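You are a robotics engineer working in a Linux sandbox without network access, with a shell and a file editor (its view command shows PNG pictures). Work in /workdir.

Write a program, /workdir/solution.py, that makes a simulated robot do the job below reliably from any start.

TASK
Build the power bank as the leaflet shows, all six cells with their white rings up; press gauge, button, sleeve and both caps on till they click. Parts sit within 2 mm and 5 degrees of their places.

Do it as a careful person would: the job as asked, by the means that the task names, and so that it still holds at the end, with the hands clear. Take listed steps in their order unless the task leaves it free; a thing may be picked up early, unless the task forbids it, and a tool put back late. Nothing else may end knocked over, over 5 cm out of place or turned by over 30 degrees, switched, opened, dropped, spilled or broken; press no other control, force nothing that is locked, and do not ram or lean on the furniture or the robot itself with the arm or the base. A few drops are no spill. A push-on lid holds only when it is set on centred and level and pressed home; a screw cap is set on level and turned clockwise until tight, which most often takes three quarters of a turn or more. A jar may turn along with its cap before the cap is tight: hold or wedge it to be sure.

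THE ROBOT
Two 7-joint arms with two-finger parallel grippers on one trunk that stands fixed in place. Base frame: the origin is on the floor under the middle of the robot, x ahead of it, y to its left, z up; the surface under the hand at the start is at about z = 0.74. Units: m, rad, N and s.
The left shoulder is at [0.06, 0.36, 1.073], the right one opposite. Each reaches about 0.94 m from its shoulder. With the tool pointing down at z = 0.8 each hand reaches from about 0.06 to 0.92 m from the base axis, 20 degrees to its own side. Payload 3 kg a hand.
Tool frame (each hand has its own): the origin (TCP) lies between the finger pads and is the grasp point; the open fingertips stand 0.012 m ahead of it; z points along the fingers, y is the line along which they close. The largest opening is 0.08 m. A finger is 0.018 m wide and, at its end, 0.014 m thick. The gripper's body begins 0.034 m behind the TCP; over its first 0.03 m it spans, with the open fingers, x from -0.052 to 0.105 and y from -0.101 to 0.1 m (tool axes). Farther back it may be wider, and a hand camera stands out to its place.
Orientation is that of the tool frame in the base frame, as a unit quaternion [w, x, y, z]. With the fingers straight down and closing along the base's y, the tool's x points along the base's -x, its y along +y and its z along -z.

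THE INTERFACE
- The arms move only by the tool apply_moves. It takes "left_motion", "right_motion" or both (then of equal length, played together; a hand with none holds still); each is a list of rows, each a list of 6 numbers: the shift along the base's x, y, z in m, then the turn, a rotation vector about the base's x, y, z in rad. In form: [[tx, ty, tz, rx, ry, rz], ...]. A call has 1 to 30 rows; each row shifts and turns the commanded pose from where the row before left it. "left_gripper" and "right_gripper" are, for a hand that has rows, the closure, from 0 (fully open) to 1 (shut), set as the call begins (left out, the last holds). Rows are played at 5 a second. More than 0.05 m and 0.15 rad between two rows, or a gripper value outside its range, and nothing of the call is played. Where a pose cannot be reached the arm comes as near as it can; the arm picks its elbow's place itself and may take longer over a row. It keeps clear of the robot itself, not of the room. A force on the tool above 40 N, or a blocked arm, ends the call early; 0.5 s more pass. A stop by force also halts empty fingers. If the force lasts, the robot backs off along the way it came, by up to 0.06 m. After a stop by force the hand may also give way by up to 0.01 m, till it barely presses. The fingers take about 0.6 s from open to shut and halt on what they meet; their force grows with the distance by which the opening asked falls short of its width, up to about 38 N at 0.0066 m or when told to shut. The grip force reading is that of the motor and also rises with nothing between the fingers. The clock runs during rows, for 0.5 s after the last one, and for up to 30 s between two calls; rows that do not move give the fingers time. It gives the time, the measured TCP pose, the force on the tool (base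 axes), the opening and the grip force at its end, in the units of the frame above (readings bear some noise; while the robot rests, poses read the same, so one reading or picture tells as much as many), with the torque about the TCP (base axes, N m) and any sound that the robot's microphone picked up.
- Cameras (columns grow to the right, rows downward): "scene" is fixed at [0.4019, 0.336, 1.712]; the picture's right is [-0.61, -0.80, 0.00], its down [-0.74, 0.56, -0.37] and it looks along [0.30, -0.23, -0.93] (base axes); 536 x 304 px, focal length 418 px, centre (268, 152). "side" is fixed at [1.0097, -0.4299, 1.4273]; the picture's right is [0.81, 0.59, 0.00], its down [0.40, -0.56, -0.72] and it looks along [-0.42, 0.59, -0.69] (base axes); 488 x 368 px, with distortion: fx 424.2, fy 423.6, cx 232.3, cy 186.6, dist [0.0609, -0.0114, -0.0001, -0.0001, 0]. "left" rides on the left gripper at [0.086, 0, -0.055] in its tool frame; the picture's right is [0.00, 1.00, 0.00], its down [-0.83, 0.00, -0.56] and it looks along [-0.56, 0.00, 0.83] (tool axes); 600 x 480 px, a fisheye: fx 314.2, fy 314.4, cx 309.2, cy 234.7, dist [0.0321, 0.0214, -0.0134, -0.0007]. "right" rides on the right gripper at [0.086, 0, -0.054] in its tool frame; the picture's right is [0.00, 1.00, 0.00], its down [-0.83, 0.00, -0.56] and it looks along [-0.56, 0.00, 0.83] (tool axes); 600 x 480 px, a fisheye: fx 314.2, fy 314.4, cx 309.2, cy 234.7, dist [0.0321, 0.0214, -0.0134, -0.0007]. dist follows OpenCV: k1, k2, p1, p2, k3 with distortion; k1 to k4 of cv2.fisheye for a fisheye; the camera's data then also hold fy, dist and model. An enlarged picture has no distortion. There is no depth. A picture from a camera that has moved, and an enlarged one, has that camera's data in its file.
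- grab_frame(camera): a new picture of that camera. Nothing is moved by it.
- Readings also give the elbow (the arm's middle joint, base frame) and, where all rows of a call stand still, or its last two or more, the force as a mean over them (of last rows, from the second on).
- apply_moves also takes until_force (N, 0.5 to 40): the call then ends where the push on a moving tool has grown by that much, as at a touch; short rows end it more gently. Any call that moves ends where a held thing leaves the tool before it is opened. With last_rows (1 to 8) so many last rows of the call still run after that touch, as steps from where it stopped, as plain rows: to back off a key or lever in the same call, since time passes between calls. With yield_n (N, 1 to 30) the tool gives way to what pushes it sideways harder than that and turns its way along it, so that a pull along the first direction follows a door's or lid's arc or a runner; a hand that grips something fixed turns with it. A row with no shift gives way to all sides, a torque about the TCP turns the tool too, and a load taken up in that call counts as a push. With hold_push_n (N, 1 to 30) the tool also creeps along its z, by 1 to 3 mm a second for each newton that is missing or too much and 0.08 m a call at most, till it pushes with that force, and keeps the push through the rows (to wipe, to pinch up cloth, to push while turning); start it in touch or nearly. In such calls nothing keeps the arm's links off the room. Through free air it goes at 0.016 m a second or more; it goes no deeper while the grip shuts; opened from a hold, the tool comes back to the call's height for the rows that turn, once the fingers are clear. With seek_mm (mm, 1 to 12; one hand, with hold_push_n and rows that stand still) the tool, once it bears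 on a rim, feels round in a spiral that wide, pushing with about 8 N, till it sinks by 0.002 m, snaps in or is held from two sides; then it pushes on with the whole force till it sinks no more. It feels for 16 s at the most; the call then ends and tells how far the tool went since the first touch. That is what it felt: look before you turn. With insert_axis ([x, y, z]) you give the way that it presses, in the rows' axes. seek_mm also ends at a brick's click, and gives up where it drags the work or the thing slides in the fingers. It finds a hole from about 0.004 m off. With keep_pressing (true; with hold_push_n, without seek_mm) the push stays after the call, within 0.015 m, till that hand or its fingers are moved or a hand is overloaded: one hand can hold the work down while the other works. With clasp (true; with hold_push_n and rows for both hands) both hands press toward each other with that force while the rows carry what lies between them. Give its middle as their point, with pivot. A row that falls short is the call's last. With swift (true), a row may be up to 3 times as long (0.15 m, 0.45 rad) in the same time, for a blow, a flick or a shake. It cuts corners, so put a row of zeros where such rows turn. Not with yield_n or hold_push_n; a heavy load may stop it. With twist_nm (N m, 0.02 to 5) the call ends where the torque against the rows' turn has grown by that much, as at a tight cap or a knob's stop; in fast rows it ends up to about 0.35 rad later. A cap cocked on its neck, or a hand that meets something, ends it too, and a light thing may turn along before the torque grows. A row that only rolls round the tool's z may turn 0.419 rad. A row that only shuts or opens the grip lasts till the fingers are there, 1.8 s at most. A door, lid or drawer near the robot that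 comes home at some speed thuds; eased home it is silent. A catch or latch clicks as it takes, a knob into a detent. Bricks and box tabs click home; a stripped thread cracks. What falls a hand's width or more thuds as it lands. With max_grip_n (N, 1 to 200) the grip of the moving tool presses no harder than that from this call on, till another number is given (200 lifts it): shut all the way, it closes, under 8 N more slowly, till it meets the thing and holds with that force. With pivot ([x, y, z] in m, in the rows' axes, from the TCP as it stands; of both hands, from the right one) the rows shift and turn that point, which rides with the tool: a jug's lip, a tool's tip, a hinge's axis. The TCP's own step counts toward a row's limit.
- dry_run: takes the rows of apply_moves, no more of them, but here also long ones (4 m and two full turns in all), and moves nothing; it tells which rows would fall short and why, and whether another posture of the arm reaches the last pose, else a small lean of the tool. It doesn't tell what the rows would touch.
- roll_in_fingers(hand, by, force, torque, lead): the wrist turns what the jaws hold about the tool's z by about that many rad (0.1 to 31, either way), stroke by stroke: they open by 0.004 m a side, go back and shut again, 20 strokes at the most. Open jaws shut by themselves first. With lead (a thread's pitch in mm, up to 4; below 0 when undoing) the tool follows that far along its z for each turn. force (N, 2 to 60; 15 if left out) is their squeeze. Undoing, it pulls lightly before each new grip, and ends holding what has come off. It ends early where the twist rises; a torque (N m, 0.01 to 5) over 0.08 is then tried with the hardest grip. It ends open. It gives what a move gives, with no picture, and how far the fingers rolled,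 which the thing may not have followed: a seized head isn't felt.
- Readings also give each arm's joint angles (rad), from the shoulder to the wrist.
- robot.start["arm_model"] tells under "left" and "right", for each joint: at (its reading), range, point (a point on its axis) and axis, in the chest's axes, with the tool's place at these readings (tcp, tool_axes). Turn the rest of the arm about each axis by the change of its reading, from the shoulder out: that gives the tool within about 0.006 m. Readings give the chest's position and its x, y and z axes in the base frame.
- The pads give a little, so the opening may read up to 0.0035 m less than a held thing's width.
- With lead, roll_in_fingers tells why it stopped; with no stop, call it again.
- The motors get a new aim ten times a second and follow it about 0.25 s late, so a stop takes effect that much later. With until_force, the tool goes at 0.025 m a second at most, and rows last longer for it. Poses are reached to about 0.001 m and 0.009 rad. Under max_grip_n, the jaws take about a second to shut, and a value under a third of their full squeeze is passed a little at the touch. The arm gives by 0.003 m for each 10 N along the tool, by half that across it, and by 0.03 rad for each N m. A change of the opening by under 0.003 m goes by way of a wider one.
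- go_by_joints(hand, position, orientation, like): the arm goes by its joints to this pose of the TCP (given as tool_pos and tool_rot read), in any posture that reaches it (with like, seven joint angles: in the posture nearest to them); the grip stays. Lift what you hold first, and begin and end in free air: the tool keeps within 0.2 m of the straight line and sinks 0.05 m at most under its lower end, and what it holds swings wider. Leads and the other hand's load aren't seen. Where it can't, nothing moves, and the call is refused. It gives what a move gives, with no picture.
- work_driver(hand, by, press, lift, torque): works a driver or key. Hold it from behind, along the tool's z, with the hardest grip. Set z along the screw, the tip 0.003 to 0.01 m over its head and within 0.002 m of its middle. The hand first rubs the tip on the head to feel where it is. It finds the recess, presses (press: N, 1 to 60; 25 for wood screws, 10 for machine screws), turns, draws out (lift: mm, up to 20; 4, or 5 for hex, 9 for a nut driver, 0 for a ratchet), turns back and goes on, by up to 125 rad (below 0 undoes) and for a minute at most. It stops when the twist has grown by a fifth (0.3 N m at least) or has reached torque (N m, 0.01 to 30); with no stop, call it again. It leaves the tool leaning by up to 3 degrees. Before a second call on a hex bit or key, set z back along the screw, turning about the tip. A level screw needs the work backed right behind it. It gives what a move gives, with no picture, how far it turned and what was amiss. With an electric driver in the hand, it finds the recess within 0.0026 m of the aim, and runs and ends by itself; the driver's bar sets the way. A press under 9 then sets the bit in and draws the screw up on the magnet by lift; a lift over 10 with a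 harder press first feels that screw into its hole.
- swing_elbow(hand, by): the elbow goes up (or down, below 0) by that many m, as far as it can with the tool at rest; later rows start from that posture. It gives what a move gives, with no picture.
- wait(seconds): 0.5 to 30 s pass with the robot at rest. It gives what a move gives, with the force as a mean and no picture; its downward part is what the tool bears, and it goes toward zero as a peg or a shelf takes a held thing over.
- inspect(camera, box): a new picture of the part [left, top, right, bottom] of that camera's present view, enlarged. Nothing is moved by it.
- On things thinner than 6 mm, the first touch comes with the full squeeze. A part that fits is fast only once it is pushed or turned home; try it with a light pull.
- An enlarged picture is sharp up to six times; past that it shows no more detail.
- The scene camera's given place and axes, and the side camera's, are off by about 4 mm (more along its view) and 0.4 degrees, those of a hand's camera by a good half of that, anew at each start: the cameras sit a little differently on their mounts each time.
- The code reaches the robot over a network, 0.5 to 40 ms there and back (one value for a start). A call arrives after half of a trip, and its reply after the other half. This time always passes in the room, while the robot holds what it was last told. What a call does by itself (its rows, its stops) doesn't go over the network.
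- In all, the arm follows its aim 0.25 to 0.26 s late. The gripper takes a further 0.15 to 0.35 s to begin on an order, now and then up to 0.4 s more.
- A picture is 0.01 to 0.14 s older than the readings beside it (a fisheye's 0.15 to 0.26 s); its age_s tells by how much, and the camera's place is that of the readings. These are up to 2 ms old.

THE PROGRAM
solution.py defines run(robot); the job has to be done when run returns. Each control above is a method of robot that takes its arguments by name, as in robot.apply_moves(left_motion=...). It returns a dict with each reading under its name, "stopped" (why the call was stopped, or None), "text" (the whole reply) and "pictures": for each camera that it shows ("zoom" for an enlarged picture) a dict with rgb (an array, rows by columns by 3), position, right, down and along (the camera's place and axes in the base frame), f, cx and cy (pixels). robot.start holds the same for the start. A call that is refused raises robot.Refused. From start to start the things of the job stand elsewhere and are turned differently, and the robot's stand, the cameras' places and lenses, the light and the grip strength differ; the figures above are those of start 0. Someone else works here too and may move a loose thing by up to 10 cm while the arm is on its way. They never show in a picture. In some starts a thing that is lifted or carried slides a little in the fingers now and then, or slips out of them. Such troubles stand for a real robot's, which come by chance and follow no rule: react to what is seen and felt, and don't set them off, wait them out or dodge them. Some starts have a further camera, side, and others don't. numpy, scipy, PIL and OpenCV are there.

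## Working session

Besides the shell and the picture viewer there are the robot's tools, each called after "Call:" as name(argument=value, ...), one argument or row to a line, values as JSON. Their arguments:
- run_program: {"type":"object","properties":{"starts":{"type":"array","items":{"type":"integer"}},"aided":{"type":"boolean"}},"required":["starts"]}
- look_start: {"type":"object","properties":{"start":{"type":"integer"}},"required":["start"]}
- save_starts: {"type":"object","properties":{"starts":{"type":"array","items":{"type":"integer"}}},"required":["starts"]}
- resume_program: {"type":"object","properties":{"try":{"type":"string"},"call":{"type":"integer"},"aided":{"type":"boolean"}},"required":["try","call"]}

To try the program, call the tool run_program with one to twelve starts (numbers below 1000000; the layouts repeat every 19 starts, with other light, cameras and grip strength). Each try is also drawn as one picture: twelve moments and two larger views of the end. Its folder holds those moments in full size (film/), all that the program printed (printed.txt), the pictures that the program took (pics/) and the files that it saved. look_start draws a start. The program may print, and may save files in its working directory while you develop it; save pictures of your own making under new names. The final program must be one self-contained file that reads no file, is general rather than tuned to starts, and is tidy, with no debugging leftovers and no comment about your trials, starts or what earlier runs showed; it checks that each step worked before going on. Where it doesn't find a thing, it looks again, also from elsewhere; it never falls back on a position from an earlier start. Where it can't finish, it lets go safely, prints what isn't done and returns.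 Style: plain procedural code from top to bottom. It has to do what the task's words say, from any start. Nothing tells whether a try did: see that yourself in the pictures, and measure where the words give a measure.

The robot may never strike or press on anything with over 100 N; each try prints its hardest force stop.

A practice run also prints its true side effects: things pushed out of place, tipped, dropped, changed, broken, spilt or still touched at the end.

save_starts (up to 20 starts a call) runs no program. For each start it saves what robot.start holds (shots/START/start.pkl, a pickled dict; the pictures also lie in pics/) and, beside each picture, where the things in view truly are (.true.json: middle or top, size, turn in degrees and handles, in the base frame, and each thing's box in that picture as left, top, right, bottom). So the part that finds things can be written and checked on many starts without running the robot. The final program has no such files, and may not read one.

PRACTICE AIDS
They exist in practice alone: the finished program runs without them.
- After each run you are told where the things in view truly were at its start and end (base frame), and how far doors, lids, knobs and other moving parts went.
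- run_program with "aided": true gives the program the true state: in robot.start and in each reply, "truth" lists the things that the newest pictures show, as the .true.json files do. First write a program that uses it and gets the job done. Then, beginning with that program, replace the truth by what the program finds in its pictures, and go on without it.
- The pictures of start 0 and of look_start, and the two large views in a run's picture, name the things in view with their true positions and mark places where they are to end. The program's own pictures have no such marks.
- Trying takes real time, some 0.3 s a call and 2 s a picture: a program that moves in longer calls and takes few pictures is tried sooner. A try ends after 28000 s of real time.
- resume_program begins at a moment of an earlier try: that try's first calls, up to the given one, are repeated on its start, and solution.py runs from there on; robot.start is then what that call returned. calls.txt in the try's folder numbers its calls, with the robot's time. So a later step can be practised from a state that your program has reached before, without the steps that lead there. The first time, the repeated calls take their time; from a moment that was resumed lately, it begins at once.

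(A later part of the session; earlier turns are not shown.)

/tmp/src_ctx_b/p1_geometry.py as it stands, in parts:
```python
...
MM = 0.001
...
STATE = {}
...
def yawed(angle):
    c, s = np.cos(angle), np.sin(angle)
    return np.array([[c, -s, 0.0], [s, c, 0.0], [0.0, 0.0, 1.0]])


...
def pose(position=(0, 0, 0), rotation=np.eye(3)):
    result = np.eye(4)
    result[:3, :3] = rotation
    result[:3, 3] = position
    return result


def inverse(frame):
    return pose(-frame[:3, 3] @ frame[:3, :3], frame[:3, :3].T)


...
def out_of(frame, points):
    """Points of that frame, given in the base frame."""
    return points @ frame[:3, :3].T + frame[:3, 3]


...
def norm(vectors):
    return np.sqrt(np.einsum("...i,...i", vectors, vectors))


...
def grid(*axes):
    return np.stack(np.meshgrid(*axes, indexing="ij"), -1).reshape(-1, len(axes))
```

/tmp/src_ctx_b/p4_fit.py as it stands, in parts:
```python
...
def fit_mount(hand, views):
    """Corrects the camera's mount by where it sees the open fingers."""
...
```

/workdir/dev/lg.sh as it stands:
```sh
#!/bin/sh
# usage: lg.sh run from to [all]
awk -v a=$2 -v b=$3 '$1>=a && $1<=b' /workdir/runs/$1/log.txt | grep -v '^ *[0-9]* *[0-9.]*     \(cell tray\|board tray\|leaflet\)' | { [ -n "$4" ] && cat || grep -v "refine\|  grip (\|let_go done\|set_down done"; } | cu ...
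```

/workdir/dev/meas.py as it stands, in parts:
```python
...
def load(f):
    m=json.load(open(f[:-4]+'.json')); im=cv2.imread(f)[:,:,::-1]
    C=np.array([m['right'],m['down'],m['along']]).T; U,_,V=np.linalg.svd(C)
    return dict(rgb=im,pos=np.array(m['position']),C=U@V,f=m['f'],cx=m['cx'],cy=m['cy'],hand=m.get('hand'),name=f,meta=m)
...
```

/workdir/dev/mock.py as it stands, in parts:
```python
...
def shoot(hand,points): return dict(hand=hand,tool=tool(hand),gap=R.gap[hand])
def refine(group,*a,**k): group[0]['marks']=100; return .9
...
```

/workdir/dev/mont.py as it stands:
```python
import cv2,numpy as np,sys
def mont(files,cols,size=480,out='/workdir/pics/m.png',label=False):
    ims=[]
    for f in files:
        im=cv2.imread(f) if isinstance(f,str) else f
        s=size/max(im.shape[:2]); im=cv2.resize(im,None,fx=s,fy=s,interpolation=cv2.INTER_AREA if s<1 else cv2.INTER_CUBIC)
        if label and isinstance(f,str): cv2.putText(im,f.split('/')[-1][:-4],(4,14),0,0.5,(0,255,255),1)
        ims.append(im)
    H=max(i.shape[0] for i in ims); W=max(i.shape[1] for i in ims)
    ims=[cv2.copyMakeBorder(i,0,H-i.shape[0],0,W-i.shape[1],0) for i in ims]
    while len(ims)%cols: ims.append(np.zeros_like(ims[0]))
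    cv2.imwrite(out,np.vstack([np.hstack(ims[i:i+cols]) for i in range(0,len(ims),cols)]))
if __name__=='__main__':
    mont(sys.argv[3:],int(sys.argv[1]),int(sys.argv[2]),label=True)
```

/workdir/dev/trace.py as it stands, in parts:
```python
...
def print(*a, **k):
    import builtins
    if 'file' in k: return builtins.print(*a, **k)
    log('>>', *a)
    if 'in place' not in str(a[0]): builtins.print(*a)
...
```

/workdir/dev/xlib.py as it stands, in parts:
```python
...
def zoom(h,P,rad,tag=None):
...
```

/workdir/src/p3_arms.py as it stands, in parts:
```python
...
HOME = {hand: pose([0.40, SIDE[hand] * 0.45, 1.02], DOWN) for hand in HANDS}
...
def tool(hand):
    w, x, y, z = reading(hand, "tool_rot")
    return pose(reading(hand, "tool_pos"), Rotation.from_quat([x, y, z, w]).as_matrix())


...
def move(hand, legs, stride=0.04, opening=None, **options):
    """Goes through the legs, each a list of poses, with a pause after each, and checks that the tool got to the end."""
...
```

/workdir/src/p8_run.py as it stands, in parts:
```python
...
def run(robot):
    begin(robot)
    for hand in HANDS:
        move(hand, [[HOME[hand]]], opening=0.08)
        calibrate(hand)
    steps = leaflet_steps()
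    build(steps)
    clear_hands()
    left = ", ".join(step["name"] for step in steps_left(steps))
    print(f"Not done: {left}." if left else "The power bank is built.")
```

```bash
cd /workdir; W=175 dev/lg.sh 028_start54 30 420 | grep -v "^ *[0-9]* *[0-9.]*     \|unwind\|clear_hands" | head -70
```

```text
  45   46.0 SURVEY 62s 20
  45   46.0 ==== STEP 0 foot real 385
  45   46.0 PLAN foot : foot left stage cost 3.4 from (801.43 167.41 740.00) yaw 68.93 tilt 0.00 to (782.25 156.75 740.00) yaw 120.00 tilt 0.00 w 48 m 0.006 tool (796.21 169.4
  50   84.2 EXAMINE foot (807.06 158.99 741.83) yaw 68.80 tilt 1.62 err [ 3.9 -4.1  1.8] yaw -0.2 T0   0.2s
  50   84.2 PLAN foot : foot left stage cost 3.3 from (807.06 158.99 741.83) yaw 68.80 tilt 1.62 to (782.25 156.75 740.00) yaw 120.00 tilt 0.00 w 48 m 0.006 tool (801.60 160.7
  59   95.7 TAKE foot (806.47 158.08 752.88) yaw 69.07 tilt 1.89 err [ 4.6 -1.9  1.9] yaw 0.1 T0   0.6s
  71  112.4 EXAMINE foot (789.89 156.76 740.00) yaw 119.37 tilt 0.00 err [ 8.9 -1.2 -0. ] yaw 0.4 T0 flat  0.2s
  71  112.4 >> The foot is in place.
  71  112.4 ==== STEP 1 green real 473
  71  112.4 PLAN green : green left seat cost 0.1 from (780.20 258.93 758.27) yaw 90.16 tilt 0.83 to (789.89 156.76 743.00) yaw 119.37 tilt 0.00 w 44 m 0.006 tool (780.15 258.
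  75  119.2 EXAMINE green (779.63 258.77 757.41) yaw 90.21 tilt 0.48 err [-5.4  3.8  3.4] yaw 0.2 T0   0.1s
  75  119.2 PLAN green : green left seat cost 0.6 from (779.63 258.77 757.41) yaw 90.21 tilt 0.48 to (789.89 156.76 743.00) yaw 119.37 tilt 0.00 w 44 m 0.006 tool (779.53 258.
  84  131.1   TROUBLE in take the fingers missed the green
  84  131.1 TAKE green (780.37 258.92 757.69) yaw 90.19 tilt 0.44 err [-4.6  3.9  3.6] yaw 0.2 T0   0.3s
  84  131.1 >> Trouble with the green: the fingers missed the green.
 126  180.5 SURVEY 58s 20
 126  180.5 ==== STEP 1 green real 679
 126  180.5 PLAN green : green left seat cost 0.4 from (780.12 258.83 759.07) yaw 90.16 tilt 1.05 to (784.93 162.22 742.99) yaw 119.94 tilt 0.00 w 44 m 0.006 tool (780.13 258.
 133  221.7   TROUBLE in examine the green is not where it was
 133  221.7 EXAMINE green (775.76 258.28 757.84) yaw 89.98 tilt 0.68 err [-9.2  3.3  3.8] yaw -0.0 T0   0.4s
 133  221.7 >> Trouble with the green: the green is not where it was.
 177  274.1 SURVEY 62s 20
 177  274.1 ==== STEP 1 green real 915
 177  274.1 PLAN green : green left seat cost 1.9 from (788.11 256.19 750.28) yaw 89.28 tilt 3.21 to (785.86 162.19 742.99) yaw -60.72 tilt 0.00 w 44 m 0.003 tool (788.53 256.
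 181  308.4 EXAMINE green (779.71 258.96 757.24) yaw 90.22 tilt 0.40 err [-5.3  4.   3.2] yaw 0.2 T0   0.2s
 181  308.4 PLAN green : green left seat cost 0.9 from (779.71 258.96 757.24) yaw 90.22 tilt 0.40 to (785.86 162.19 742.99) yaw -60.72 tilt 0.00 w 44 m 0.006 tool (779.64 258.
 190  319.3   TROUBLE in take the fingers missed the green
 190  319.3 TAKE green (780.07 259.00 758.05) yaw 90.20 tilt 0.49 err [-4.9  5.   4. ] yaw 0.2 T0   0.4s
 190  319.3 >> Trouble with the green: the fingers missed the green.
 233  369.2 SURVEY 62s 20
 233  369.2 ==== STEP 1 green real 1150
 233  369.2 PLAN green : sleeve left stage cost 0.9 from (661.09 162.63 744.96) yaw 80.02 tilt 0.22 to (615.75 140.25 740.00) yaw 75.00 tilt 0.00 w 52 m 0.006 tool (660.85 162
 237  402.9 EXAMINE sleeve (663.12 163.17 743.97) yaw 80.19 tilt 1.29 err [-3.8  4.4  4. ] yaw 0.2 T0   0.2s
 237  402.9 PLAN green : sleeve left stage cost 0.9 from (663.12 163.17 743.97) yaw 80.19 tilt 1.29 to (615.75 140.25 740.00) yaw 75.00 tilt 0.00 w 52 m 0.006 tool (661.94 163
 248  420.9 TAKE sleeve (661.25 165.57 756.62) yaw 80.13 tilt 0.14 err [-5.8  0.7  4.6] yaw 0.1 T0   0.4s
 253  427.1   TROUBLE in set_down something is in the way of the sleeve
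 253  427.1 >> Trouble with the green: something is in the way of the sleeve.
 259  434.9   free_hand done 
 259  434.9   >> While clearing the hands: something is in the way of the sleeve.
 266  443.3   free_hand done 
 266  443.3   >> While clearing the hands: something is in the way of the sleeve.
 274  456.0   free_hand done 
 274  456.0   >> While clearing the hands: something is in the way of the sleeve.
 320  509.5 SURVEY 56s 20
 320  509.5 ==== STEP 1 green real 1447
 320  509.5 PLAN green : green left seat cost 0.9 from (779.97 257.82 758.34) yaw 90.36 tilt 0.14 to (784.62 163.75 742.99) yaw -60.95 tilt 0.01 w 44 m 0.006 tool (779.95 257.
 327  550.8   TROUBLE in examine the green is not where it was
 327  550.8 EXAMINE green (775.75 264.90 762.30) yaw 90.08 tilt 17.17 err [-9.2 11.2  8.2] yaw 0.1 T0   0.4s
 327  550.8 >> Trouble with the green: the green is not where it was.
 369  604.7 SURVEY 59s 19
 369  604.7 ==== STEP 1 green real 1639
 369  604.7 PLAN green : green left seat cost 1.6 from (789.83 257.07 754.00) yaw 90.21 tilt 0.00 to (785.31 163.32 742.99) yaw 118.30 tilt 0.01 w 65 m 0.006 tool (789.83 257.
 373  638.6 EXAMINE green (789.93 259.51 757.45) yaw 90.37 tilt 0.34 err [4.9 5.5 3.4] yaw 0.4 T0   0.2s
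 373  638.6 PLAN green : green left seat cost 1.6 from (789.93 259.51 757.45) yaw 90.37 tilt 0.34 to (785.31 163.32 742.99) yaw 118.30 tilt 0.01 w 65 m 0.006 tool (789.94 259.
 382  650.8   TROUBLE in take the fingers missed the green
 382  650.8 TAKE green (790.06 259.11 758.22) yaw 90.34 tilt 0.05 err [5.1 5.1 4.2] yaw 0.3 T0   0.5s
 382  650.8 >> Trouble with the green: the fingers missed the green.
```

```bash
cd /workdir; W=200 dev/lg.sh 028_start54 0 7 all; for s in 50 51 52 53 55 56 57 59 62 63 66; do grep -i "calib" runs/028_start$s/log.txt | cut -c1-150; done; sed -n '/^def calibrate/,/^def [a-z]/p' src/p4_fit.py; ls runs/028_start54/v | head -5
```

```text
   3    1.6 refine fingers [2, 3]  s=0.31 n=200 (-1.19 -2.86 -2.95) yaw -0.19 tilt 0.07
   6    5.0 refine fingers [5, 6]  s=0.94 n=200 (0.03 -1.06 0.29) yaw 0.07 tilt 0.28
def calibrate(hand):
    return fit_mount(hand, [shoot(hand, out_of(tool(hand), grid([-12, 12], [34 * side, 58 * side], [-9, 14]) * MM))
                            for side in (-1, 1)])


0002_examine_foot.jpg
0003_examine_foot.jpg
0005_examine_foot.jpg
0006_examine_foot.jpg
0050_examine_foot.jpg
```

```bash
cd /workdir; sed -n '1,/^def calibrate/p' src/p4_fit.py
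```

```text
# ---------------------------------------------------------------- fitting shapes to pictures

RAY_STEPS = 0.5 - 0.5 * np.cos(np.pi * (np.arange(72) + 0.7) / 72.4)
EDGE_BINS = np.arange(-9, 10)
EDGE_KERNEL = np.exp(-0.5 * ((EDGE_BINS[2:-2, None] - np.arange(-40, 41) / 4) / 1.1) ** 2).astype(np.float32)
EDGE_MIX = np.array([[1 / 3, 1 / 3, 1 / 3], [1.2, -1.2, 0], [0.7, 0.7, -1.4]], np.float32).T

# How far a pose may be off before a fit: along x, y and z, then about them. The last two are in the tool's axes.
LOOSE = (10 * MM, 10 * MM, 5 * MM, 0.2, 0.2, 0.3)
NEAR = (4 * MM, 4 * MM, 1 * MM, 0.05, 0.05, 0.1)
LEVEL = (10 * MM, 10 * MM, 0.02 * MM, 0.0005, 0.0005, 0.3)
STEADY = (1 * MM, 1 * MM, 0.05 * MM, 0.001, 0.001, 0.02)
ASKEW = (2 * MM, 2 * MM, 3 * MM, 0.1, 0.1, 0.05)
IN_GRIP = (0.7 * MM, 0.4 * MM, 0.3 * MM, 0.015, 0.025, 0.02)
SLID = (4 * MM, 0.4 * MM, 4 * MM, 0.03, 0.15, 0.03)

HUES = {"table": (166, 40, 0.06), "green": (178, 16, 0.24), "purple": (-70, 24, 0.11), "red": (33, 14, 0.38),
        "yellow": (82, 12, 0.36), "blue": (-112, 17, 0.27), "orange": (62, 13, 0.33), "teal": (-150, 18, 0.22),
        "pink": (10, 15, 0.14)}
CHROMA = np.array([[1, -1, 0] / np.sqrt(2), [1, 1, -2] / np.sqrt(6)], np.float32).T


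def colour_table():
    """How much each colour looks like each of COLOURS, by its two chroma values and its brightness."""
    a, b, light = grid(np.arange(-96, 97) / 64, np.arange(-96, 97) / 64, np.arange(-12, 4) / 4).T
    hue, depth = np.arctan2(b, a), np.hypot(a, b)
    plain = 1 / (1 + (depth / 0.14) ** 4)
    looks = {"air": np.ones(len(a)), "black": plain * np.clip(-light / 0.9, 0.3, 1), "metal": 0.5 + plain / 2,
             "grey": plain * np.clip(-light / 0.3, 0.4, 1), "white": np.clip(1.7 + light, 0, 1) / (1 + (depth / 0.08) ** 4)}
    for name, (centre, width, least) in HUES.items():
        looks[name] = np.exp(-(wrapped(hue - np.radians(centre)) / np.radians(width)) ** 4) * depth ** 4 / (depth ** 4 + least ** 4)
    looks["table"] = looks["table"] * (1 - looks["green"]) * np.clip(2.2 + light, 0, 1)
    return (255 * np.array([looks[name] for name in COLOURS])).astype(np.uint8)


LOOKS = colour_table()


def colour_codes(view, colours):
    """The columns of LOOKS for colours of this view."""
    if "light" not in view:
        view["light"] = np.log(np.quantile(view["rgb"][::8, ::8, 1], 0.9) + 10)
    logs = np.log(colours) - STATE["white"].get(view["hand"], 0)
    chroma = np.clip(logs @ CHROMA * 64 + 96.5, 0, 192).astype(int)
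    return (chroma[..., 0] * 193 + chroma[..., 1]) * 16 + np.clip((logs.mean(-1) - view["light"]) * 4 + 12.5, 0, 15).astype(int)


def camera_of(view):
    return view["tool"] @ STATE["mount"][view["hand"]]


def pixels_of(view, points):
    local = into(camera_of(view), points)
    return view["centre"] + view["f"] * local[..., :2] / np.maximum(local[..., 2:], 1e-3)


def framed(view, pixels):
    return ((pixels > 3) & (pixels < np.array(view["rgb"].shape[1::-1]) - 4)).all(-1)


def sample(view, pixels, level=0):
    """The picture's colours at these pixels, a little above zero, from a copy halved that many times."""
    if "pyramid" not in view:
        view["pyramid"] = [cv2.GaussianBlur((view["rgb"].astype(np.uint16) + 10) * 128, (0, 0), 0.8)]
    while len(view["pyramid"]) <= level:
        view["pyramid"].append(cv2.pyrDown(view["pyramid"][-1]))
    where = (pixels / 2 ** level).astype(np.float32).reshape(len(pixels), -1, 2)
    found = cv2.remap(view["pyramid"][level], where, None, cv2.INTER_LINEAR, borderMode=cv2.BORDER_REPLICATE)
    return found.reshape(*pixels.shape[:-1], 3).astype(np.float32) / 128


def crossing(low, high, start, spans, reach):
    """Where lines from a start enter and leave a box, in shares of their spans."""
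    near, far = (low - start) / (spans + 1e-12), (high - start) / (spans + 1e-12)
    near, far = np.minimum(near, far).T, np.maximum(near, far).T
    return np.maximum(np.maximum(near[0], near[1]), np.maximum(near[2], 0)), \
        np.minimum(np.minimum(far[0], far[1]), np.minimum(far[2], reach))


def first_met(thing, eye, points, reach=1.0):
    """The colour that each line from the eye meets first in the thing, going that many times as far as its point."""
    start = into(thing["pose"], eye)
    spans = into(thing["pose"], points) - start
    enter, leave = crossing(*thing["shape"]["corners"][[0, -1]], start, spans, reach)
    near, met = enter < leave, np.zeros(len(points), int)
    if near.any():
        parts = enter[near, None] + (leave - enter)[near, None] * RAY_STEPS
        found = stuff(thing["shape"], np.moveaxis(start[:, None, None] + parts * spans[near].T[..., None], 0, 2))
        met[near] = found[np.arange(len(found)), np.argmax(found > 0, 1)]
    return met


def in_sight(view, points, things):
    """Which points lie within the picture, hidden neither by the things nor by the fingers."""
    seen, eye = framed(view, pixels_of(view, points)), camera_of(view)[:3, 3]
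    if not seen.any():
        return seen
    centre = points[seen].mean(0)
    extent, ahead = norm(points[seen] - centre).max(), unit(centre - eye)
    for thing in things:
        offset = middle(thing) - eye
        if seen.any() and norm(offset - ahead * (offset @ ahead)) < extent + thing["shape"]["radius"]:
            seen[seen] = first_met(thing, eye, points[seen]) == 0
    start = into(view["tool"], eye)
    spans = into(view["tool"], points) - start
    for low, high in gripper_boxes(view["gap"])[:4]:
        for side in ([1, 1, 1], [1, -1, 1]):
            enter, leave = crossing(low - 0.7 * MM, high + 0.7 * MM, start * side, spans * side, 1.0)
            seen &= enter > leave
    return seen


def finger_marks(view):
    ends = np.array(FINGER_EDGES) * MM + [0, view["gap"] / 2, 0]
    ends = np.vstack([ends, ends * [1, -1, 1]])
    marks = np.array([(start + part * (end - start), unit(end - start))
                      for start, end in ends for part in np.linspace(0.1, 0.9, 20)])
    return marks[framed(view, pixels_of(view, marks[:, 0]))]


def edge_marks_from(thing, eye):
    """The thing's edge points as seen from there, with their directions and the ways into the air, in its own frame."""
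    posts = thing["shape"]["posts"]
    to_eye = into(thing["pose"], eye)[:2] - posts[:, :2]
    graze = np.arccos(np.minimum(posts[:, 3] / norm(to_eye), 1))
    angles = np.arctan2(to_eye[:, 1], to_eye[:, 0]) + posts[:, 6] * graze
    ways = np.c_[np.cos(angles), np.sin(angles), np.zeros(len(posts))]
    upright = np.stack([posts[:, :3] + posts[:, 3:4] * ways, np.tile(UP, (len(posts), 1)), ways], 1)
    return np.vstack([thing["shape"]["rims"], upright[(ways[:, :2] * posts[:, 4:6] >= 0).all(1) & (graze > 0.3)]])


def edge_marks(thing, view, others=(), every=1):
    """The visible edge points of a thing and their directions, in its own frame."""
    if thing["name"] == "fingers":
        return finger_marks(view)
    marks = edge_marks_from(thing, camera_of(view)[:3, 3])[::every]
    lifted = out_of(thing["pose"], marks[:, 0] + 2.5 * thing["shape"]["pitch"] * marks[:, 2])
    return marks[in_sight(view, lifted, [thing] + without(others, thing)), :2]


def edge_lines(frame, marks, view):
    """For edge marks: their places in the camera's frame, their pixels and the normals of their edges there."""
    relative = inverse(camera_of(view)) @ frame
    local, along = out_of(relative, marks[:, 0]), marks[:, 1] @ relative[:3, :3].T
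    flat = local[:, :2] / local[:, 2:]
    runs = unit(along[:, :2] - flat * along[:, 2:])
    return local, view["centre"] + view["f"] * flat, np.c_[-runs[:, 1], runs[:, 0]]


def edge_sides(thing, marks, view):
    """The colours that should show on the two sides of each marked edge; 0 where the thing itself doesn't show."""
    if thing["name"] == "fingers":
        return np.zeros((2, len(marks)), int)
    local, _, normals = edge_lines(thing["pose"], marks, view)
    step = np.c_[normals, np.zeros(len(marks))] * np.maximum(0.4 * MM, 1.5 * local[:, 2:] / view["f"])
    camera = camera_of(view)
    return np.array([first_met(thing, camera[:3, 3], out_of(camera, local + side * step), 3) for side in (-1, 1)])


def side_match(codes, sides):
    """How well the colours on both sides of each place of a profile fit those that should show there."""
    match = 1.0
    for way, own, beyond in ((-1, *sides), (1, *sides[::-1])):
        foreign = (own == 0) & (beyond >= COLOURS.index("green"))
        looks = np.where(foreign[:, None], 255 - LOOKS[beyond[:, None], codes], LOOKS[own[:, None], codes]) / 255
        near, far = [looks[:, np.clip(np.arange(2, len(EDGE_BINS) - 2) + way * bins, 0, len(EDGE_BINS) - 1)] for bins in (2, 4)]
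        match = match * (0.3 + 0.7 * np.maximum(near, 0.8 * far))
    return match


def edge_peaks(thing, marks, sides, view, step, centre):
    """Looks across each marked edge in steps of that length for the picture's edges.

    Gives their strengths, their places in steps, and how many steps each mark moves with a shift
    of the thing and with a turn about that centre.
    """
    local, pixels, normals = edge_lines(thing["pose"], marks, view)
    stride = np.maximum(step * view["f"] / local[:, 2], 0.6)
    level = int(np.clip(np.log2(np.median(stride) / 0.8), 0, 4))
    profile = sample(view, pixels[:, None] + EDGE_BINS[:, None] * (normals * stride[:, None])[:, None], level)
    slope = norm((profile[:, 2:] - profile[:, :-2]) / profile.mean(1, keepdims=True) @ EDGE_MIX)
    before, at, after = slope[:, :-2], slope[:, 1:-1], slope[:, 2:]
    contrast = norm(np.log(profile[:, 3:-1] / profile[:, 1:-3]) @ EDGE_MIX)
    strengths = ((at > before) & (at >= after)) * np.clip(np.sqrt(contrast) / 0.35 - 0.4, 0, 1.6)
    strengths *= side_match(colour_codes(view, profile), sides)
    places = EDGE_BINS[2:-2] + np.clip(0.5 * (before - after) / np.minimum(before - 2 * at + after, -1e-6), -0.5, 0.5)
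    camera = camera_of(view)
    gradient = np.c_[normals, -np.sum(normals * local[:, :2], 1) / local[:, 2]] @ camera[:3, :3].T
    rates = np.c_[gradient, np.cross(out_of(camera, local) - centre, gradient)]
    return strengths, places, norm(marks[:, 1:2]), rates * (view["f"] / local[:, 2] / stride)[:, None]


def best_change(strengths, places, trust, rates, prior, expected, tries):
    """The change of pose that lays the marks on the strongest edges, sought from several beginnings."""
    support, pull = strengths @ EDGE_KERNEL, (strengths * places) @ EDGE_KERNEL
    share, firsts = trust[:, 0] * min(1, 150 / trust.sum()), np.arange(len(rates)) * 81
    weight = share[:, None] / (support + 0.5)
    support, weight, pull = [each.astype(np.float32).ravel() for each in (support, weight * support, weight * pull)]
    spread = np.linalg.cholesky(np.linalg.inv(rates.T @ rates / len(rates) + 4 * prior))
    changes = RANDOM.normal(size=(tries, 6)) * np.linspace(0, 1.6, tries)[:, None] @ spread.T
    products = (rates[:, :, None] * rates[:, None]).reshape(-1, 36)
    for _ in range(7):
        bins = np.clip(changes @ (4 * rates.T) + 40.5, 0, 80).astype(int) + firsts
        certainty = (weight.take(bins) @ products).reshape(-1, 6, 6)
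        changes = np.linalg.solve(certainty + prior, (pull.take(bins) @ rates + prior @ expected)[..., None])[..., 0]
    found = support.take(bins)
    strain = np.sum((changes - expected) @ prior * (changes - expected), 1) / 2
    best = np.argmax(found @ share - strain)
    return changes[best], float(np.minimum(found[best], 1) @ share / share.sum())


def refine(group, views, radii, others=(), slack=LOOSE, axes=np.eye(3), every=1, tries=40):
    """Fits a rigid group of things to the pictures and gives the share of its visible edges that they confirm.

    Each radius (mm) is one round of search. The slack tells how far the pose may be off, along and about the axes.
    """
    prior = np.kron(np.eye(2), axes.T) / np.array(slack)[:, None]
    moved, score, group[0]["marks"] = np.zeros(6), 0.0, 0.0
    for number, radius in enumerate(radii):
        if number % 2 == 0:
            sights = [(thing, edge_marks(thing, view, group + without(others, *group), every), view)
                      for thing in group for view in views]
            sights = [(thing, marks, edge_sides(thing, marks, view), view)
                      for thing, marks, view in sights if len(marks) * every >= 12]
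        if not sights:
            return 0.0
        centre = middle(group[0])
        peaks = [np.vstack(each) for each in zip(*[edge_peaks(*sight, radius * MM / 6, centre) for sight in sights])]
        change, score = best_change(*peaks, prior.T @ prior, -moved, tries)
        rotation = turn(change[3:])
        for thing in group:
            thing["pose"] = pose(centre + change[:3] - rotation @ centre, rotation) @ thing["pose"]
        group[0]["marks"] = peaks[2].sum()
        moved += change
    return score


def fit_mount(hand, views):
    """Corrects the camera's mount by where it sees the open fingers."""
    fingers = {"name": "fingers", "pose": np.eye(4), "shape": {"middle": np.zeros(3)}}
    views = [dict(view, tool=np.eye(4), gap=0.08) for view in views]
    score = refine([fingers], views, (7, 5, 3, 1.5, 0.7, 0.4), slack=[2.5 * MM] * 3 + [0.003] * 3, tries=150)
    STATE["mount"][hand] = inverse(fingers["pose"]) @ STATE["mount"][hand]
    return score


def calibrate(hand):
```

```bash
cd /workdir; grep -h "refine fingers" runs/02[4-9]_start*/log.txt runs/030*/log.txt | awk '{print $7}' | sort | uniq -c | tr '\n' ' '; ls runs/028_start54/pics | head -8; ls runs/028_start54/v/*.pkl 2>/dev/null | head -3; python3 dev/mont.py 4 320 runs/028_start54/v/000[2356]_examine_foot.jpg; grep -n "FINGER_EDGES" -A3 src/p2_shapes.py | head -12
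```

```text
      1 s=0.31       1 s=0.75       2 s=0.76       1 s=0.78       4 s=0.79      11 s=0.80       5 s=0.81       2 s=0.82       2 s=0.83       8 s=0.84       2 s=0.85       7 s=0.86       1 s=0.87       3 s=0.88       1 s=0.89       2 s=0.90       1 s=0.91       7 s=0.92       1 s=0.93       6 s=0.94       9 s=0.95      10 s=0.96       1 s=0.97 000_left.json
000_left.png
000_right.json
000_right.png
000_scene.json
000_scene.png
000_side.json
000_side.png
51:FINGER_EDGES = [[(8.85, 9.37, -5.82), (8.73, 9.34, 8.08)], [(8.85, 1, -5.82), (8.85, 8, -5.82)],
52-                [(-8.54, 1, -5.97), (-8.54, 8, -5.97)], [(8.85, 7.95, -6.21), (-8.75, 7.81, -6.37)],
53-                [(8.31, 1, 9.67), (8.31, 9, 9.67)]]
54-
```

View /workdir/pics/m.png

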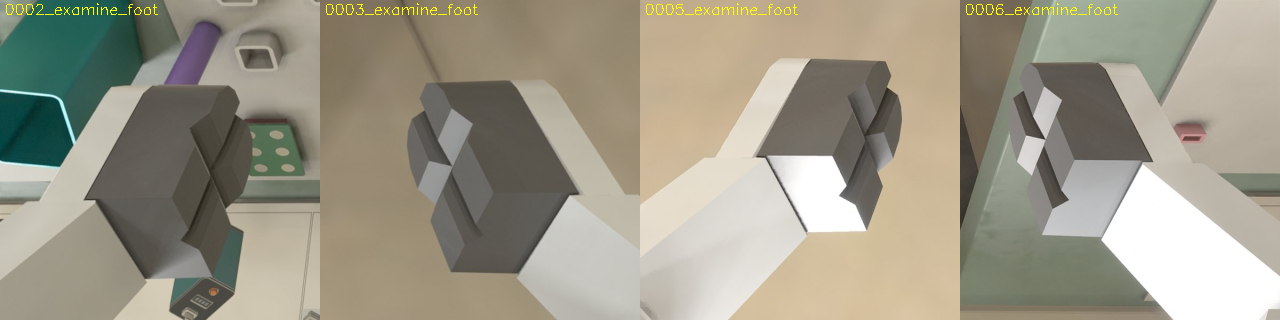

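```bash
cd /workdir; ls runs/028_start54/pics | wc -l; ls runs/028_start54/pics | sed -n 9,20p; cat dev/lib.py | head -40; cat runs/028_start54/pics/$(ls runs/028_start54/pics | sed -n 9p)
```

```text
398
002_zoom.json
002_zoom.png
003_zoom.json
003_zoom.png
006_zoom.json
006_zoom.png
007_zoom.json
007_zoom.png
009_zoom.json
009_zoom.png
010_zoom.json
010_zoom.png
import os; os.environ["OPENBLAS_NUM_THREADS"]="1"
import glob,pickle,json,sys,time
for _f in sorted(glob.glob('/workdir/src/p*.py')): exec(compile(open(_f).read(),_f,'exec'))
exec(open('/workdir/dev/hooks.py').read())
sys.path.insert(0,'/workdir/dev'); from mont import mont
def load_survey(path):
    d=pickle.load(open(path,'rb'))
    STATE.update(shift={h:np.zeros(3) for h in HANDS},mount={h:d['mount'][h].copy() for h in HANDS},given_mount=d['mount'])
    return d
def load_view(f):
    m=json.load(open(f[:-4]+'.json')); T=pose(m['tp'],np.array(m['tR'])); C=camera_frame(m); h=m['hand']
    if 'mount' not in STATE: STATE.update(shift={h:np.zeros(3) for h in HANDS},mount={},given_mount={})
    if h not in STATE['mount']: STATE['mount'][h]=STATE['given_mount'][h]=inverse(T)@C
    return dict(rgb=np.ascontiguousarray(cv2.imread(f)[:,:,::-1]),f=m['f'],centre=np.array([m['cx'],m['cy']]),hand=h,gap=m['gap'],tool=C@inverse(STATE['given_mount'][h]))
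def load_pkl(f):
    d=pickle.load(open(f,'rb')); STATE.update(mount=d["mount"],given_mount=d["given"],white={h:np.array([.1,.02,-.12]) for h in HANDS})
    return d['view'],[new_thing(n,P) for n,P in d['poses']]
def show(ims,cols,size):
    for i,im in enumerate(ims): cv2.imwrite('/tmp/i%d.png'%i,im)
    os.system('python3 /workdir/dev/mont.py %d %d '%(cols,size)+' '.join('/tmp/i%d.png'%i for i in range(len(ims))))
def survey_of(s):
    f=(glob.glob('/workdir/runs/018_start%d/survey.pkl'%(s+19))+glob.glob('/workdir/runs/016_start%d/survey.pkl'%s))[0]
    d=pickle.load(open(f,'rb')); STATE.update(mount={h:d['mount'][h].copy() for h in HANDS},given_mount=d.get("given",d["mount"]),white={},mistakes=[])
    return [v for v in d['V'] if not v.get('cal')],d['truth']
def load_state(run,n):
    S,no=pickle.load(open('/workdir/runs/%s/state%d.pkl'%(run,n),'rb')); STATE.clear(); STATE.update(S)
    for t in STATE['things']+STATE['stack']: t['shape']=new_thing(t['name'],None)['shape']
    return no
{"position": [0.3151, 0.4505, 1.0734], "right": [-0.0, 1.0, -0.0009], "down": [0.8264, 0.0005, 0.5631], "along": [0.5631, -0.0007, -0.8264], "f": 1280.2, "cx": 976.8, "cy": -239.6, "age_s": 0.202}
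```

```bash
cd /workdir; python3 - <<'E'
s=open('src/p4_fit.py').read()
a=s.index('def fit_mount('); 
print(s[a:])
new='''def fit_mount(hand, views):
    """Where the camera sees the open fingers, sought from several beginnings; and how well they show there."""
    views, fits = [dict(view, tool=np.eye(4), gap=0.08) for view in views], []
    for start in sorted(grid(*[[0, -3.5 * MM, 3.5 * MM]] * 3), key=norm):
        fingers = {"name": "fingers", "pose": pose(start), "shape": {"middle": np.zeros(3)}}
        score = refine([fingers], views, (7, 5, 3, 1.5, 0.7, 0.4), slack=[2.5 * MM] * 3 + [0.003] * 3, tries=150)
        fits.append((score, fingers["pose"]))
        if len(fits) > 2 and max(score for score, _ in fits) > 0.7:
            break
    return max(fits, key=lambda fit: fit[0])


def calibrate(hand):
    """Corrects the camera's mount by where it sees the open fingers; if they show badly, it turns to another background."""
    fits = []
    for yaw in (0, 0.7, -0.7):
        move(hand, [[HOME[hand] @ pose(rotation=yawed(yaw))]], opening=0.08)
        fits.append(fit_mount(hand, [shoot(hand, out_of(tool(hand), grid([-12, 12], [34 * side, 58 * side], [-9, 14]) * MM))
                                     for side in (-1, 1)]))
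        if fits[-1][0] > 0.65:
            break
    STATE["mount"][hand] = inverse(max(fits, key=lambda fit: fit[0])[1]) @ STATE["mount"][hand]


'''
open('src/p4_fit.py','w').write(s[:a]+new)
s=open('src/p8_run.py').read()
s=s.replace("        move(hand, [[HOME[hand]]], opening=0.08)\n        calibrate(hand)","        calibrate(hand)")
open('src/p8_run.py','w').write(s)
E
cat > dev/c9.py <<'E'
exec(open('/workdir/dev/lib.py').read())
out=[]
for d in sorted(glob.glob('/workdir/runs/028_start*')+glob.glob('/workdir/runs/024_start*')):
    f=sorted(glob.glob(d+'/state*.pkl'))[0]; S,no=pickle.load(open(f,'rb')); P=sorted(glob.glob(d+'/pics/*zoom.png'))[:4]
    STATE.update(mount=dict(S['given_mount']),given_mount=S['given_mount'],white={})
    for h,ps in (('left',P[:2]),('right',P[2:])):
        V=[]
        for p in ps:
            m=json.load(open(p[:-4]+'.json')); V.append(dict(rgb=np.ascontiguousarray(cv2.imread(p)[:,:,::-1]),f=m['f'],centre=np.array([m['cx'],m['cy']]),hand=h))
        t=time.time(); sc,F=fit_mount(h,V); old=S['given_mount'][h]@inverse(S['mount'][h])
        print(d[-11:],h[0],'%.2f'%sc,np.round(F[:3,3]*1e3,1),'diff %.2f'%(norm(F[:3,3]-old[:3,3])*1e3),'%.1fs'%(time.time()-t), end=' | ' if h=='left' else '\n')
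E
python3 dev/c9.py; grep -n "fit_mount\|calibrate" dev/hooks.py dev/trace.py dev/mock.py src/*.py
```

```text
def fit_mount(hand, views):
    """Corrects the camera's mount by where it sees the open fingers."""
    fingers = {"name": "fingers", "pose": np.eye(4), "shape": {"middle": np.zeros(3)}}
    views = [dict(view, tool=np.eye(4), gap=0.08) for view in views]
    score = refine([fingers], views, (7, 5, 3, 1.5, 0.7, 0.4), slack=[2.5 * MM] * 3 + [0.003] * 3, tries=150)
    STATE["mount"][hand] = inverse(fingers["pose"]) @ STATE["mount"][hand]
    return score


def calibrate(hand):
    return fit_mount(hand, [shoot(hand, out_of(tool(hand), grid([-12, 12], [34 * side, 58 * side], [-9, 14]) * MM))
                            for side in (-1, 1)])



024_start38 l 0.83 [ 0.6  1.1 -3.1] diff 0.00 0.4s | 024_start38 r 0.95 [ 2.  -1.6 -2.5] diff 0.01 0.4s
024_start39 l 0.79 [-0.4  2.1  0.7] diff 0.00 0.4s | 024_start39 r 0.93 [ 2.2  1.3 -3.5] diff 0.00 0.4s
024_start40 l 0.88 [-1.4  1.4  4.2] diff 0.00 0.4s | 024_start40 r 0.95 [ 1.1 -1.5 -2.6] diff 0.00 0.4s
024_start41 l 0.81 [-0.9  1.1  1.7] diff 0.00 0.4s | 024_start41 r 0.87 [-1.   0.9  3.7] diff 0.00 0.4s
024_start42 l 0.84 [-1.1  0.9  1.1] diff 0.00 0.3s | 024_start42 r 0.96 [-0.1 -2.5  2. ] diff 0.00 0.3s
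024_start43 l 0.80 [-0.3 -1.1 -4.8] diff 0.02 0.4s | 024_start43 r 0.97 [-1.8  1.1  1.3] diff 0.00 0.2s
024_start44 l 0.85 [1.4 2.1 1.6] diff 0.00 0.2s | 024_start44 r 0.96 [-0.8  1.   5.3] diff 0.01 0.2s
024_start45 l 0.86 [ 2.7 -0.7 -0.5] diff 0.00 0.3s | 024_start45 r 0.94 [-1.2  0.8  3.1] diff 0.01 0.2s
024_start46 l 0.89 [ 2.9  0.2 -3.9] diff 0.00 0.2s | 024_start46 r 0.95 [-0.3  2.3  2.4] diff 0.00 0.2s
024_start47 l 0.84 [ 2.9  2.1 -4.3] diff 0.00 0.2s | 024_start47 r 0.96 [-0.8  0.6 -1.2] diff 0.00 0.3s
024_start48 l 0.85 [ 1.9 -0.3 -1.5] diff 0.00 0.2s | 024_start48 r 0.86 [ 1.2  0.5 -1.7] diff 0.00 0.2s
024_start49 l 0.80 [-0.9 -2.9 -0.3] diff 0.00 0.3s | 024_start49 r 0.93 [ 0.8 -0.7 -1.2] diff 0.01 0.3s
028_start50 l 0.80 [-4.3  1.1  1.6] diff 0.00 0.3s | 028_start50 r 0.97 [ 0.3 -1.1 -1.8] diff 0.00 0.3s
028_start51 l 0.85 [-1.7 -1.3 -2.1] diff 0.00 0.2s | 028_start51 r 0.97 [-1.3 -0.8  0.6] diff 0.01 0.3s
028_start52 l 0.80 [-1.1  2.2 -3.9] diff 0.01 0.2s | 028_start52 r 0.84 [-2.1  0.6  3.9] diff 0.03 0.4s
028_start53 l 0.80 [ 1.   2.  -1.5] diff 0.00 0.3s | 028_start53 r 0.95 [ 2.3 -0.9  1.3] diff 0.00 0.2s
028_start54 l 0.84 [ 4.8  1.2 -7.7] diff 8.63 0.2s | 028_start54 r 0.94 [ 0.  -1.1  0.3] diff 0.00 0.2s
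028_start55 l 0.82 [ 2.2 -0.6 -1.4] diff 0.00 0.3s | 028_start55 r 0.92 [-2.2 -1.5 -0.9] diff 0.00 0.3s
028_start56 l 0.76 [-1.6  1.3  4.8] diff 0.00 0.3s | 028_start56 r 0.96 [-0.9 -2.5 -2.8] diff 0.00 0.3s
028_start57 l 0.83 [ 0.2 -1.1 -3.2] diff 0.00 0.2s | 028_start57 r 0.92 [-0.3  1.3  0.2] diff 0.00 0.2s
028_start59 l 0.80 [ 1.8 -1.2  3.1] diff 0.00 0.2s | 028_start59 r 0.92 [-0.8  2.4  1.3] diff 0.00 0.2s
028_start62 l 0.81 [ 3.  -3.3  0.4] diff 0.00 0.2s | 028_start62 r 0.95 [-0.   0.8 -1.1] diff 0.02 0.2s
028_start63 l 0.78 [ 1.6 -0.2  2. ] diff 0.00 0.2s | 028_start63 r 0.96 [-1.2 -3.3 -0.9] diff 0.01 0.2s
028_start66 l 0.86 [ 4.7  1.5 -1.8] diff 0.00 0.3s | 028_start66 r 0.92 [-0.9  0.  -2.1] diff 0.00 0.2s
src/p4_fit.py:238:def fit_mount(hand, views):
src/p4_fit.py:250:def calibrate(hand):
src/p4_fit.py:255:        fits.append(fit_mount(hand, [shoot(hand, out_of(tool(hand), grid([-12, 12], [34 * side, 58 * side], [-9, 14]) * MM))
src/p8_run.py:150:        calibrate(hand)
```

```bash
cd /workdir; W=175 dev/lg.sh 028_start66 46 330 | grep -v "^ *[0-9]* *[0-9.]*     \|unwind\|clear_hands" | head -48
```

```text
  51   52.2 SURVEY 38s 20
  51   52.2 ==== STEP 0 foot real 325
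  51   52.2 PLAN foot : foot left stage cost 2.5 from (779.49 176.21 740.00) yaw 77.29 tilt 0.00 to (633.75 -92.25 744.99) yaw -105.00 tilt 0.00 w 48 m 0.006 tool (779.49 176.
  56   90.0 EXAMINE foot (778.59 175.80 740.00) yaw 77.25 tilt 0.00 err [-1.4 -0.2  0. ] yaw 0.3 T0 flat  0.2s
  56   90.0 PLAN foot : foot left stage cost 2.5 from (778.59 175.80 740.00) yaw 77.25 tilt 0.00 to (633.75 -92.25 744.99) yaw -105.00 tilt 0.00 w 48 m 0.006 tool (778.59 175.
  69  106.3 TAKE foot (777.55 174.27 751.96) yaw 77.83 tilt 0.23 err [-0.5  0.3 -0. ] yaw 0.8 T0 flat  0.5s
  81  129.3 EXAMINE foot (633.93 -93.16 744.99) yaw -105.11 tilt 0.00 err [-0.1 -0.2 -0. ] yaw -0.1 T0 flat  0.2s
  81  129.3 >> The foot is in place.
  81  129.3 ==== STEP 1 green real 441
  81  129.3 PLAN green : green left stage cost 5.2 from (789.45 269.79 754.03) yaw 87.54 tilt 0.00 to (785.25 167.25 740.00) yaw -60.00 tilt 0.00 w 44 m 0.006 tool (807.43 269
  86  138.0 EXAMINE green (789.82 269.05 752.56) yaw 87.66 tilt 0.49 err [-0.2 -1.  -1.5] yaw -0.3 T0   0.2s
  86  138.0 PLAN green : green left stage cost 6.5 from (789.82 269.05 752.56) yaw 87.66 tilt 0.49 to (785.25 167.25 740.00) yaw -120.00 tilt 0.00 w 65 m 0.003 tool (789.57 26
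  97  154.3 TAKE green (788.96 267.81 765.15) yaw 87.24 tilt 0.25 err [-0.  -0.2  0.1] yaw -0.8 T0 flat  0.5s
 106  170.9 PLAN green : green left seat cost 1.5 from (784.61 167.41 740.00) yaw -120.00 tilt 0.00 to (633.93 -93.16 747.99) yaw -105.11 tilt 0.00 w 44 m 0.006 tool (784.61 1
 111  176.4 EXAMINE green (784.60 166.52 738.72) yaw -119.72 tilt 0.39 err [ 0.6 -0.5 -1.3] yaw 0.3 T0   0.2s
 111  176.4 NO PLAN green 0.5s
 111  176.4 >> Trouble with the green: there is no way to take the green.
 156  228.9 SURVEY 33s 20
 156  228.9 ==== STEP 1 green real 674
 156  228.9 PLAN green : green left seat cost 1.7 from (784.38 167.20 740.01) yaw 60.35 tilt 0.00 to (634.24 -92.83 748.00) yaw -105.24 tilt 0.00 w 44 m 0.006 tool (784.38 167
 161  267.1 EXAMINE green (782.87 167.64 738.68) yaw 60.27 tilt 0.29 err [-1.1  0.6 -1.4] yaw 0.3 T0   0.2s
 161  267.1 NO PLAN green 0.4s
 161  267.1 >> Trouble with the green: there is no way to take the green.
 207  321.4 SURVEY 33s 20
 207  321.4 ==== STEP 1 green real 856
 207  321.4 PLAN green : green left seat cost 2.2 from (784.19 167.38 740.00) yaw 60.32 tilt 0.00 to (634.41 -92.68 747.99) yaw 74.92 tilt 0.00 w 44 m 0.006 tool (784.19 167.3
 212  356.9 EXAMINE green (784.68 166.63 738.98) yaw 60.25 tilt 0.36 err [ 0.7 -0.4 -1.1] yaw 0.2 T0   0.2s
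 212  356.9 NO PLAN green 0.4s
 212  356.9 >> Trouble with the green: there is no way to take the green.
 258  409.9 SURVEY 32s 20
 258  409.9 ==== STEP 1 green real 1017
 258  409.9 PLAN green : green left seat cost 2.4 from (784.24 167.37 740.01) yaw 60.28 tilt 0.00 to (634.27 -92.86 747.99) yaw -105.31 tilt 0.01 w 44 m 0.006 tool (784.24 167
 264  449.2 EXAMINE green (782.79 167.54 738.83) yaw 60.29 tilt 0.29 err [-1.2  0.5 -1.2] yaw 0.3 T0   0.2s
 264  449.2 NO PLAN green 0.5s
 264  449.2 >> Trouble with the green: there is no way to take the green.
 311  505.9 SURVEY 35s 20
 311  505.9 ==== STEP 1 green real 1187
 311  505.9 PLAN green : green left seat cost 2.9 from (784.15 167.02 740.00) yaw 60.29 tilt 0.00 to (634.41 -92.71 747.99) yaw 74.87 tilt 0.01 w 44 m 0.006 tool (784.15 167.0
 315  540.2 EXAMINE green (784.60 166.39 738.79) yaw 60.25 tilt 0.41 err [ 0.6 -0.6 -1.3] yaw 0.3 T0   0.2s
 315  540.2 NO PLAN green 0.4s
 315  540.2 >> Trouble with the green: there is no way to take the green.
```

```bash
cd /workdir; grep -n "^def " src/p5_find.py; sed -n '1,/^def survey/p' src/p5_find.py | sed -n '1,60p'
```

```text
6:def ground_cells(points):
10:def ground(things):
25:def widened(heights, margin):
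30:def heights_at(heights, points):
67:def white_balance(views):
77:def flatten(view):
98:def paint(mask, things, place):
110:def build_field(views, explained=(), levels=LEVELS):
138:def some(points, count):
142:def pattern(thing):
162:def field_sum(field, points, channels, weight):
176:def pattern_scores(field, name, across, along, faces, ring):
193:def resting(name, rotation, floor):
200:def guesses(field, name, rest, floors):
225:def clashes(thing, things):
236:def views_of(thing, views):
240:def turned_over(thing, angles):
246:def choose_pose(thing, frames, views, radii, things):
254:def find_ring(cell, views, things):
272:def tell_sides(thing, views, radii, things):
280:def laid_flat(thing, things):
296:def locate(thing, views, radii, things, slack=LOOSE):
307:def best_apart(tried, things, count):
316:def find_kind(field, views, name, count, things):
335:def find_things(views, field, known):
353:def find_stack(views, field):
370:def photograph_table(hand, columns):
391:def survey():
# ---------------------------------------------------------------- the heights of what stands on the table

GROUND_LOW, GROUND_SIZE, GROUND_PITCH = np.array([0.36, -0.45]), (500, 860), 1.5 * MM


def ground_cells(points):
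    return np.clip(((points[..., :2] - GROUND_LOW) / GROUND_PITCH).astype(int), 0, np.array(GROUND_SIZE) - 1)


def ground(things):
    """A map of the greatest height of these things over each place of the table."""
    heights = np.full(GROUND_SIZE, TABLE_Z, np.float32)
    for thing in things:
        points, reach = cloud(thing), 7 if "tray" in thing["name"] else 18
        cells = ground_cells(points)
        low, high = cells.min(0), cells.max(0) + 1
        patch = np.zeros(high - low + 4 * reach, np.float32)
        np.maximum.at(patch, tuple((cells - low + 2 * reach).T), points[:, 2].astype(np.float32))
        patch = cv2.morphologyEx(patch, cv2.MORPH_CLOSE, np.ones((2 * reach + 1, 2 * reach + 1)))
        window = heights[low[0]:high[0], low[1]:high[1]]
        np.maximum(window, patch[2 * reach:-2 * reach, 2 * reach:-2 * reach], out=window)
    return heights


def widened(heights, margin):
    size = 2 * round(margin / GROUND_PITCH) + 1
    return cv2.dilate(heights, cv2.getStructuringElement(cv2.MORPH_ELLIPSE, (size, size)))


def heights_at(heights, points):
    cells = ground_cells(points)
    return heights.take(cells[..., 0] * GROUND_SIZE[1] + cells[..., 1])


# ---------------------------------------------------------------- finding the things on the table

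FIELD_LOW, FIELD_SIZE, FIELD_PITCH = np.array([0.48, -0.32]), (264, 512), 2 * MM
LEVELS = TABLE_Z + MM * np.arange(1, 90, 4)
EDGE_WAYS = np.arange(6) * np.pi / 6
FLOORS = [0, 5, 13]
SURE = 0.6
ALIKE = [{"cell tray", "board tray"}, {"grey", "foot", "top cap"}]
TWINS = {"top cap": [(0, 0, 180)], "blue": [(0, 0, 180)], "gauge": [(90, 0, 0), (180, 0, 0), (270, 0, 0)]}

# For each kind of thing: how many there are, how often it looks the same in a turn about its z,
# the heights (mm) over the table at which it is sought, and the turns (degrees about x, about y) in which it may rest.
KINDS = {
    "cell tray": (1, 1, [0], [(0, 0)]),
    "board tray": (1, 1, [0], [(0, 0)]),
    "leaflet": (1, 1, [0], [(59, 0)]),
    "sleeve": (1, 2, [0, 5], [(0, 0), (90, 0), (0, 90)]),
    "cell": (6, 0, [0, 5], [(0, 0), (22, 0), (45, 0), (68, 0), (90, 0), (180, 0)]),
    "red": (1, 2, FLOORS, [(0, 0)]),
    "blue": (1, 1, FLOORS, [(0, 0)]),
    "yellow": (1, 2, FLOORS, [(0, 0)]),
    "green": (1, 2, FLOORS, [(0, 0)]),
    "button": (1, 0, [0, 5], [(0, 0), (90, 0)]),
    "grey": (1, 2, [0, 5], [(0, 0)]),
    "foot": (1, 2, [0, 5], [(0, 0)]),
    "top cap": (1, 1, [0, 5], [(0, 0)]),
```

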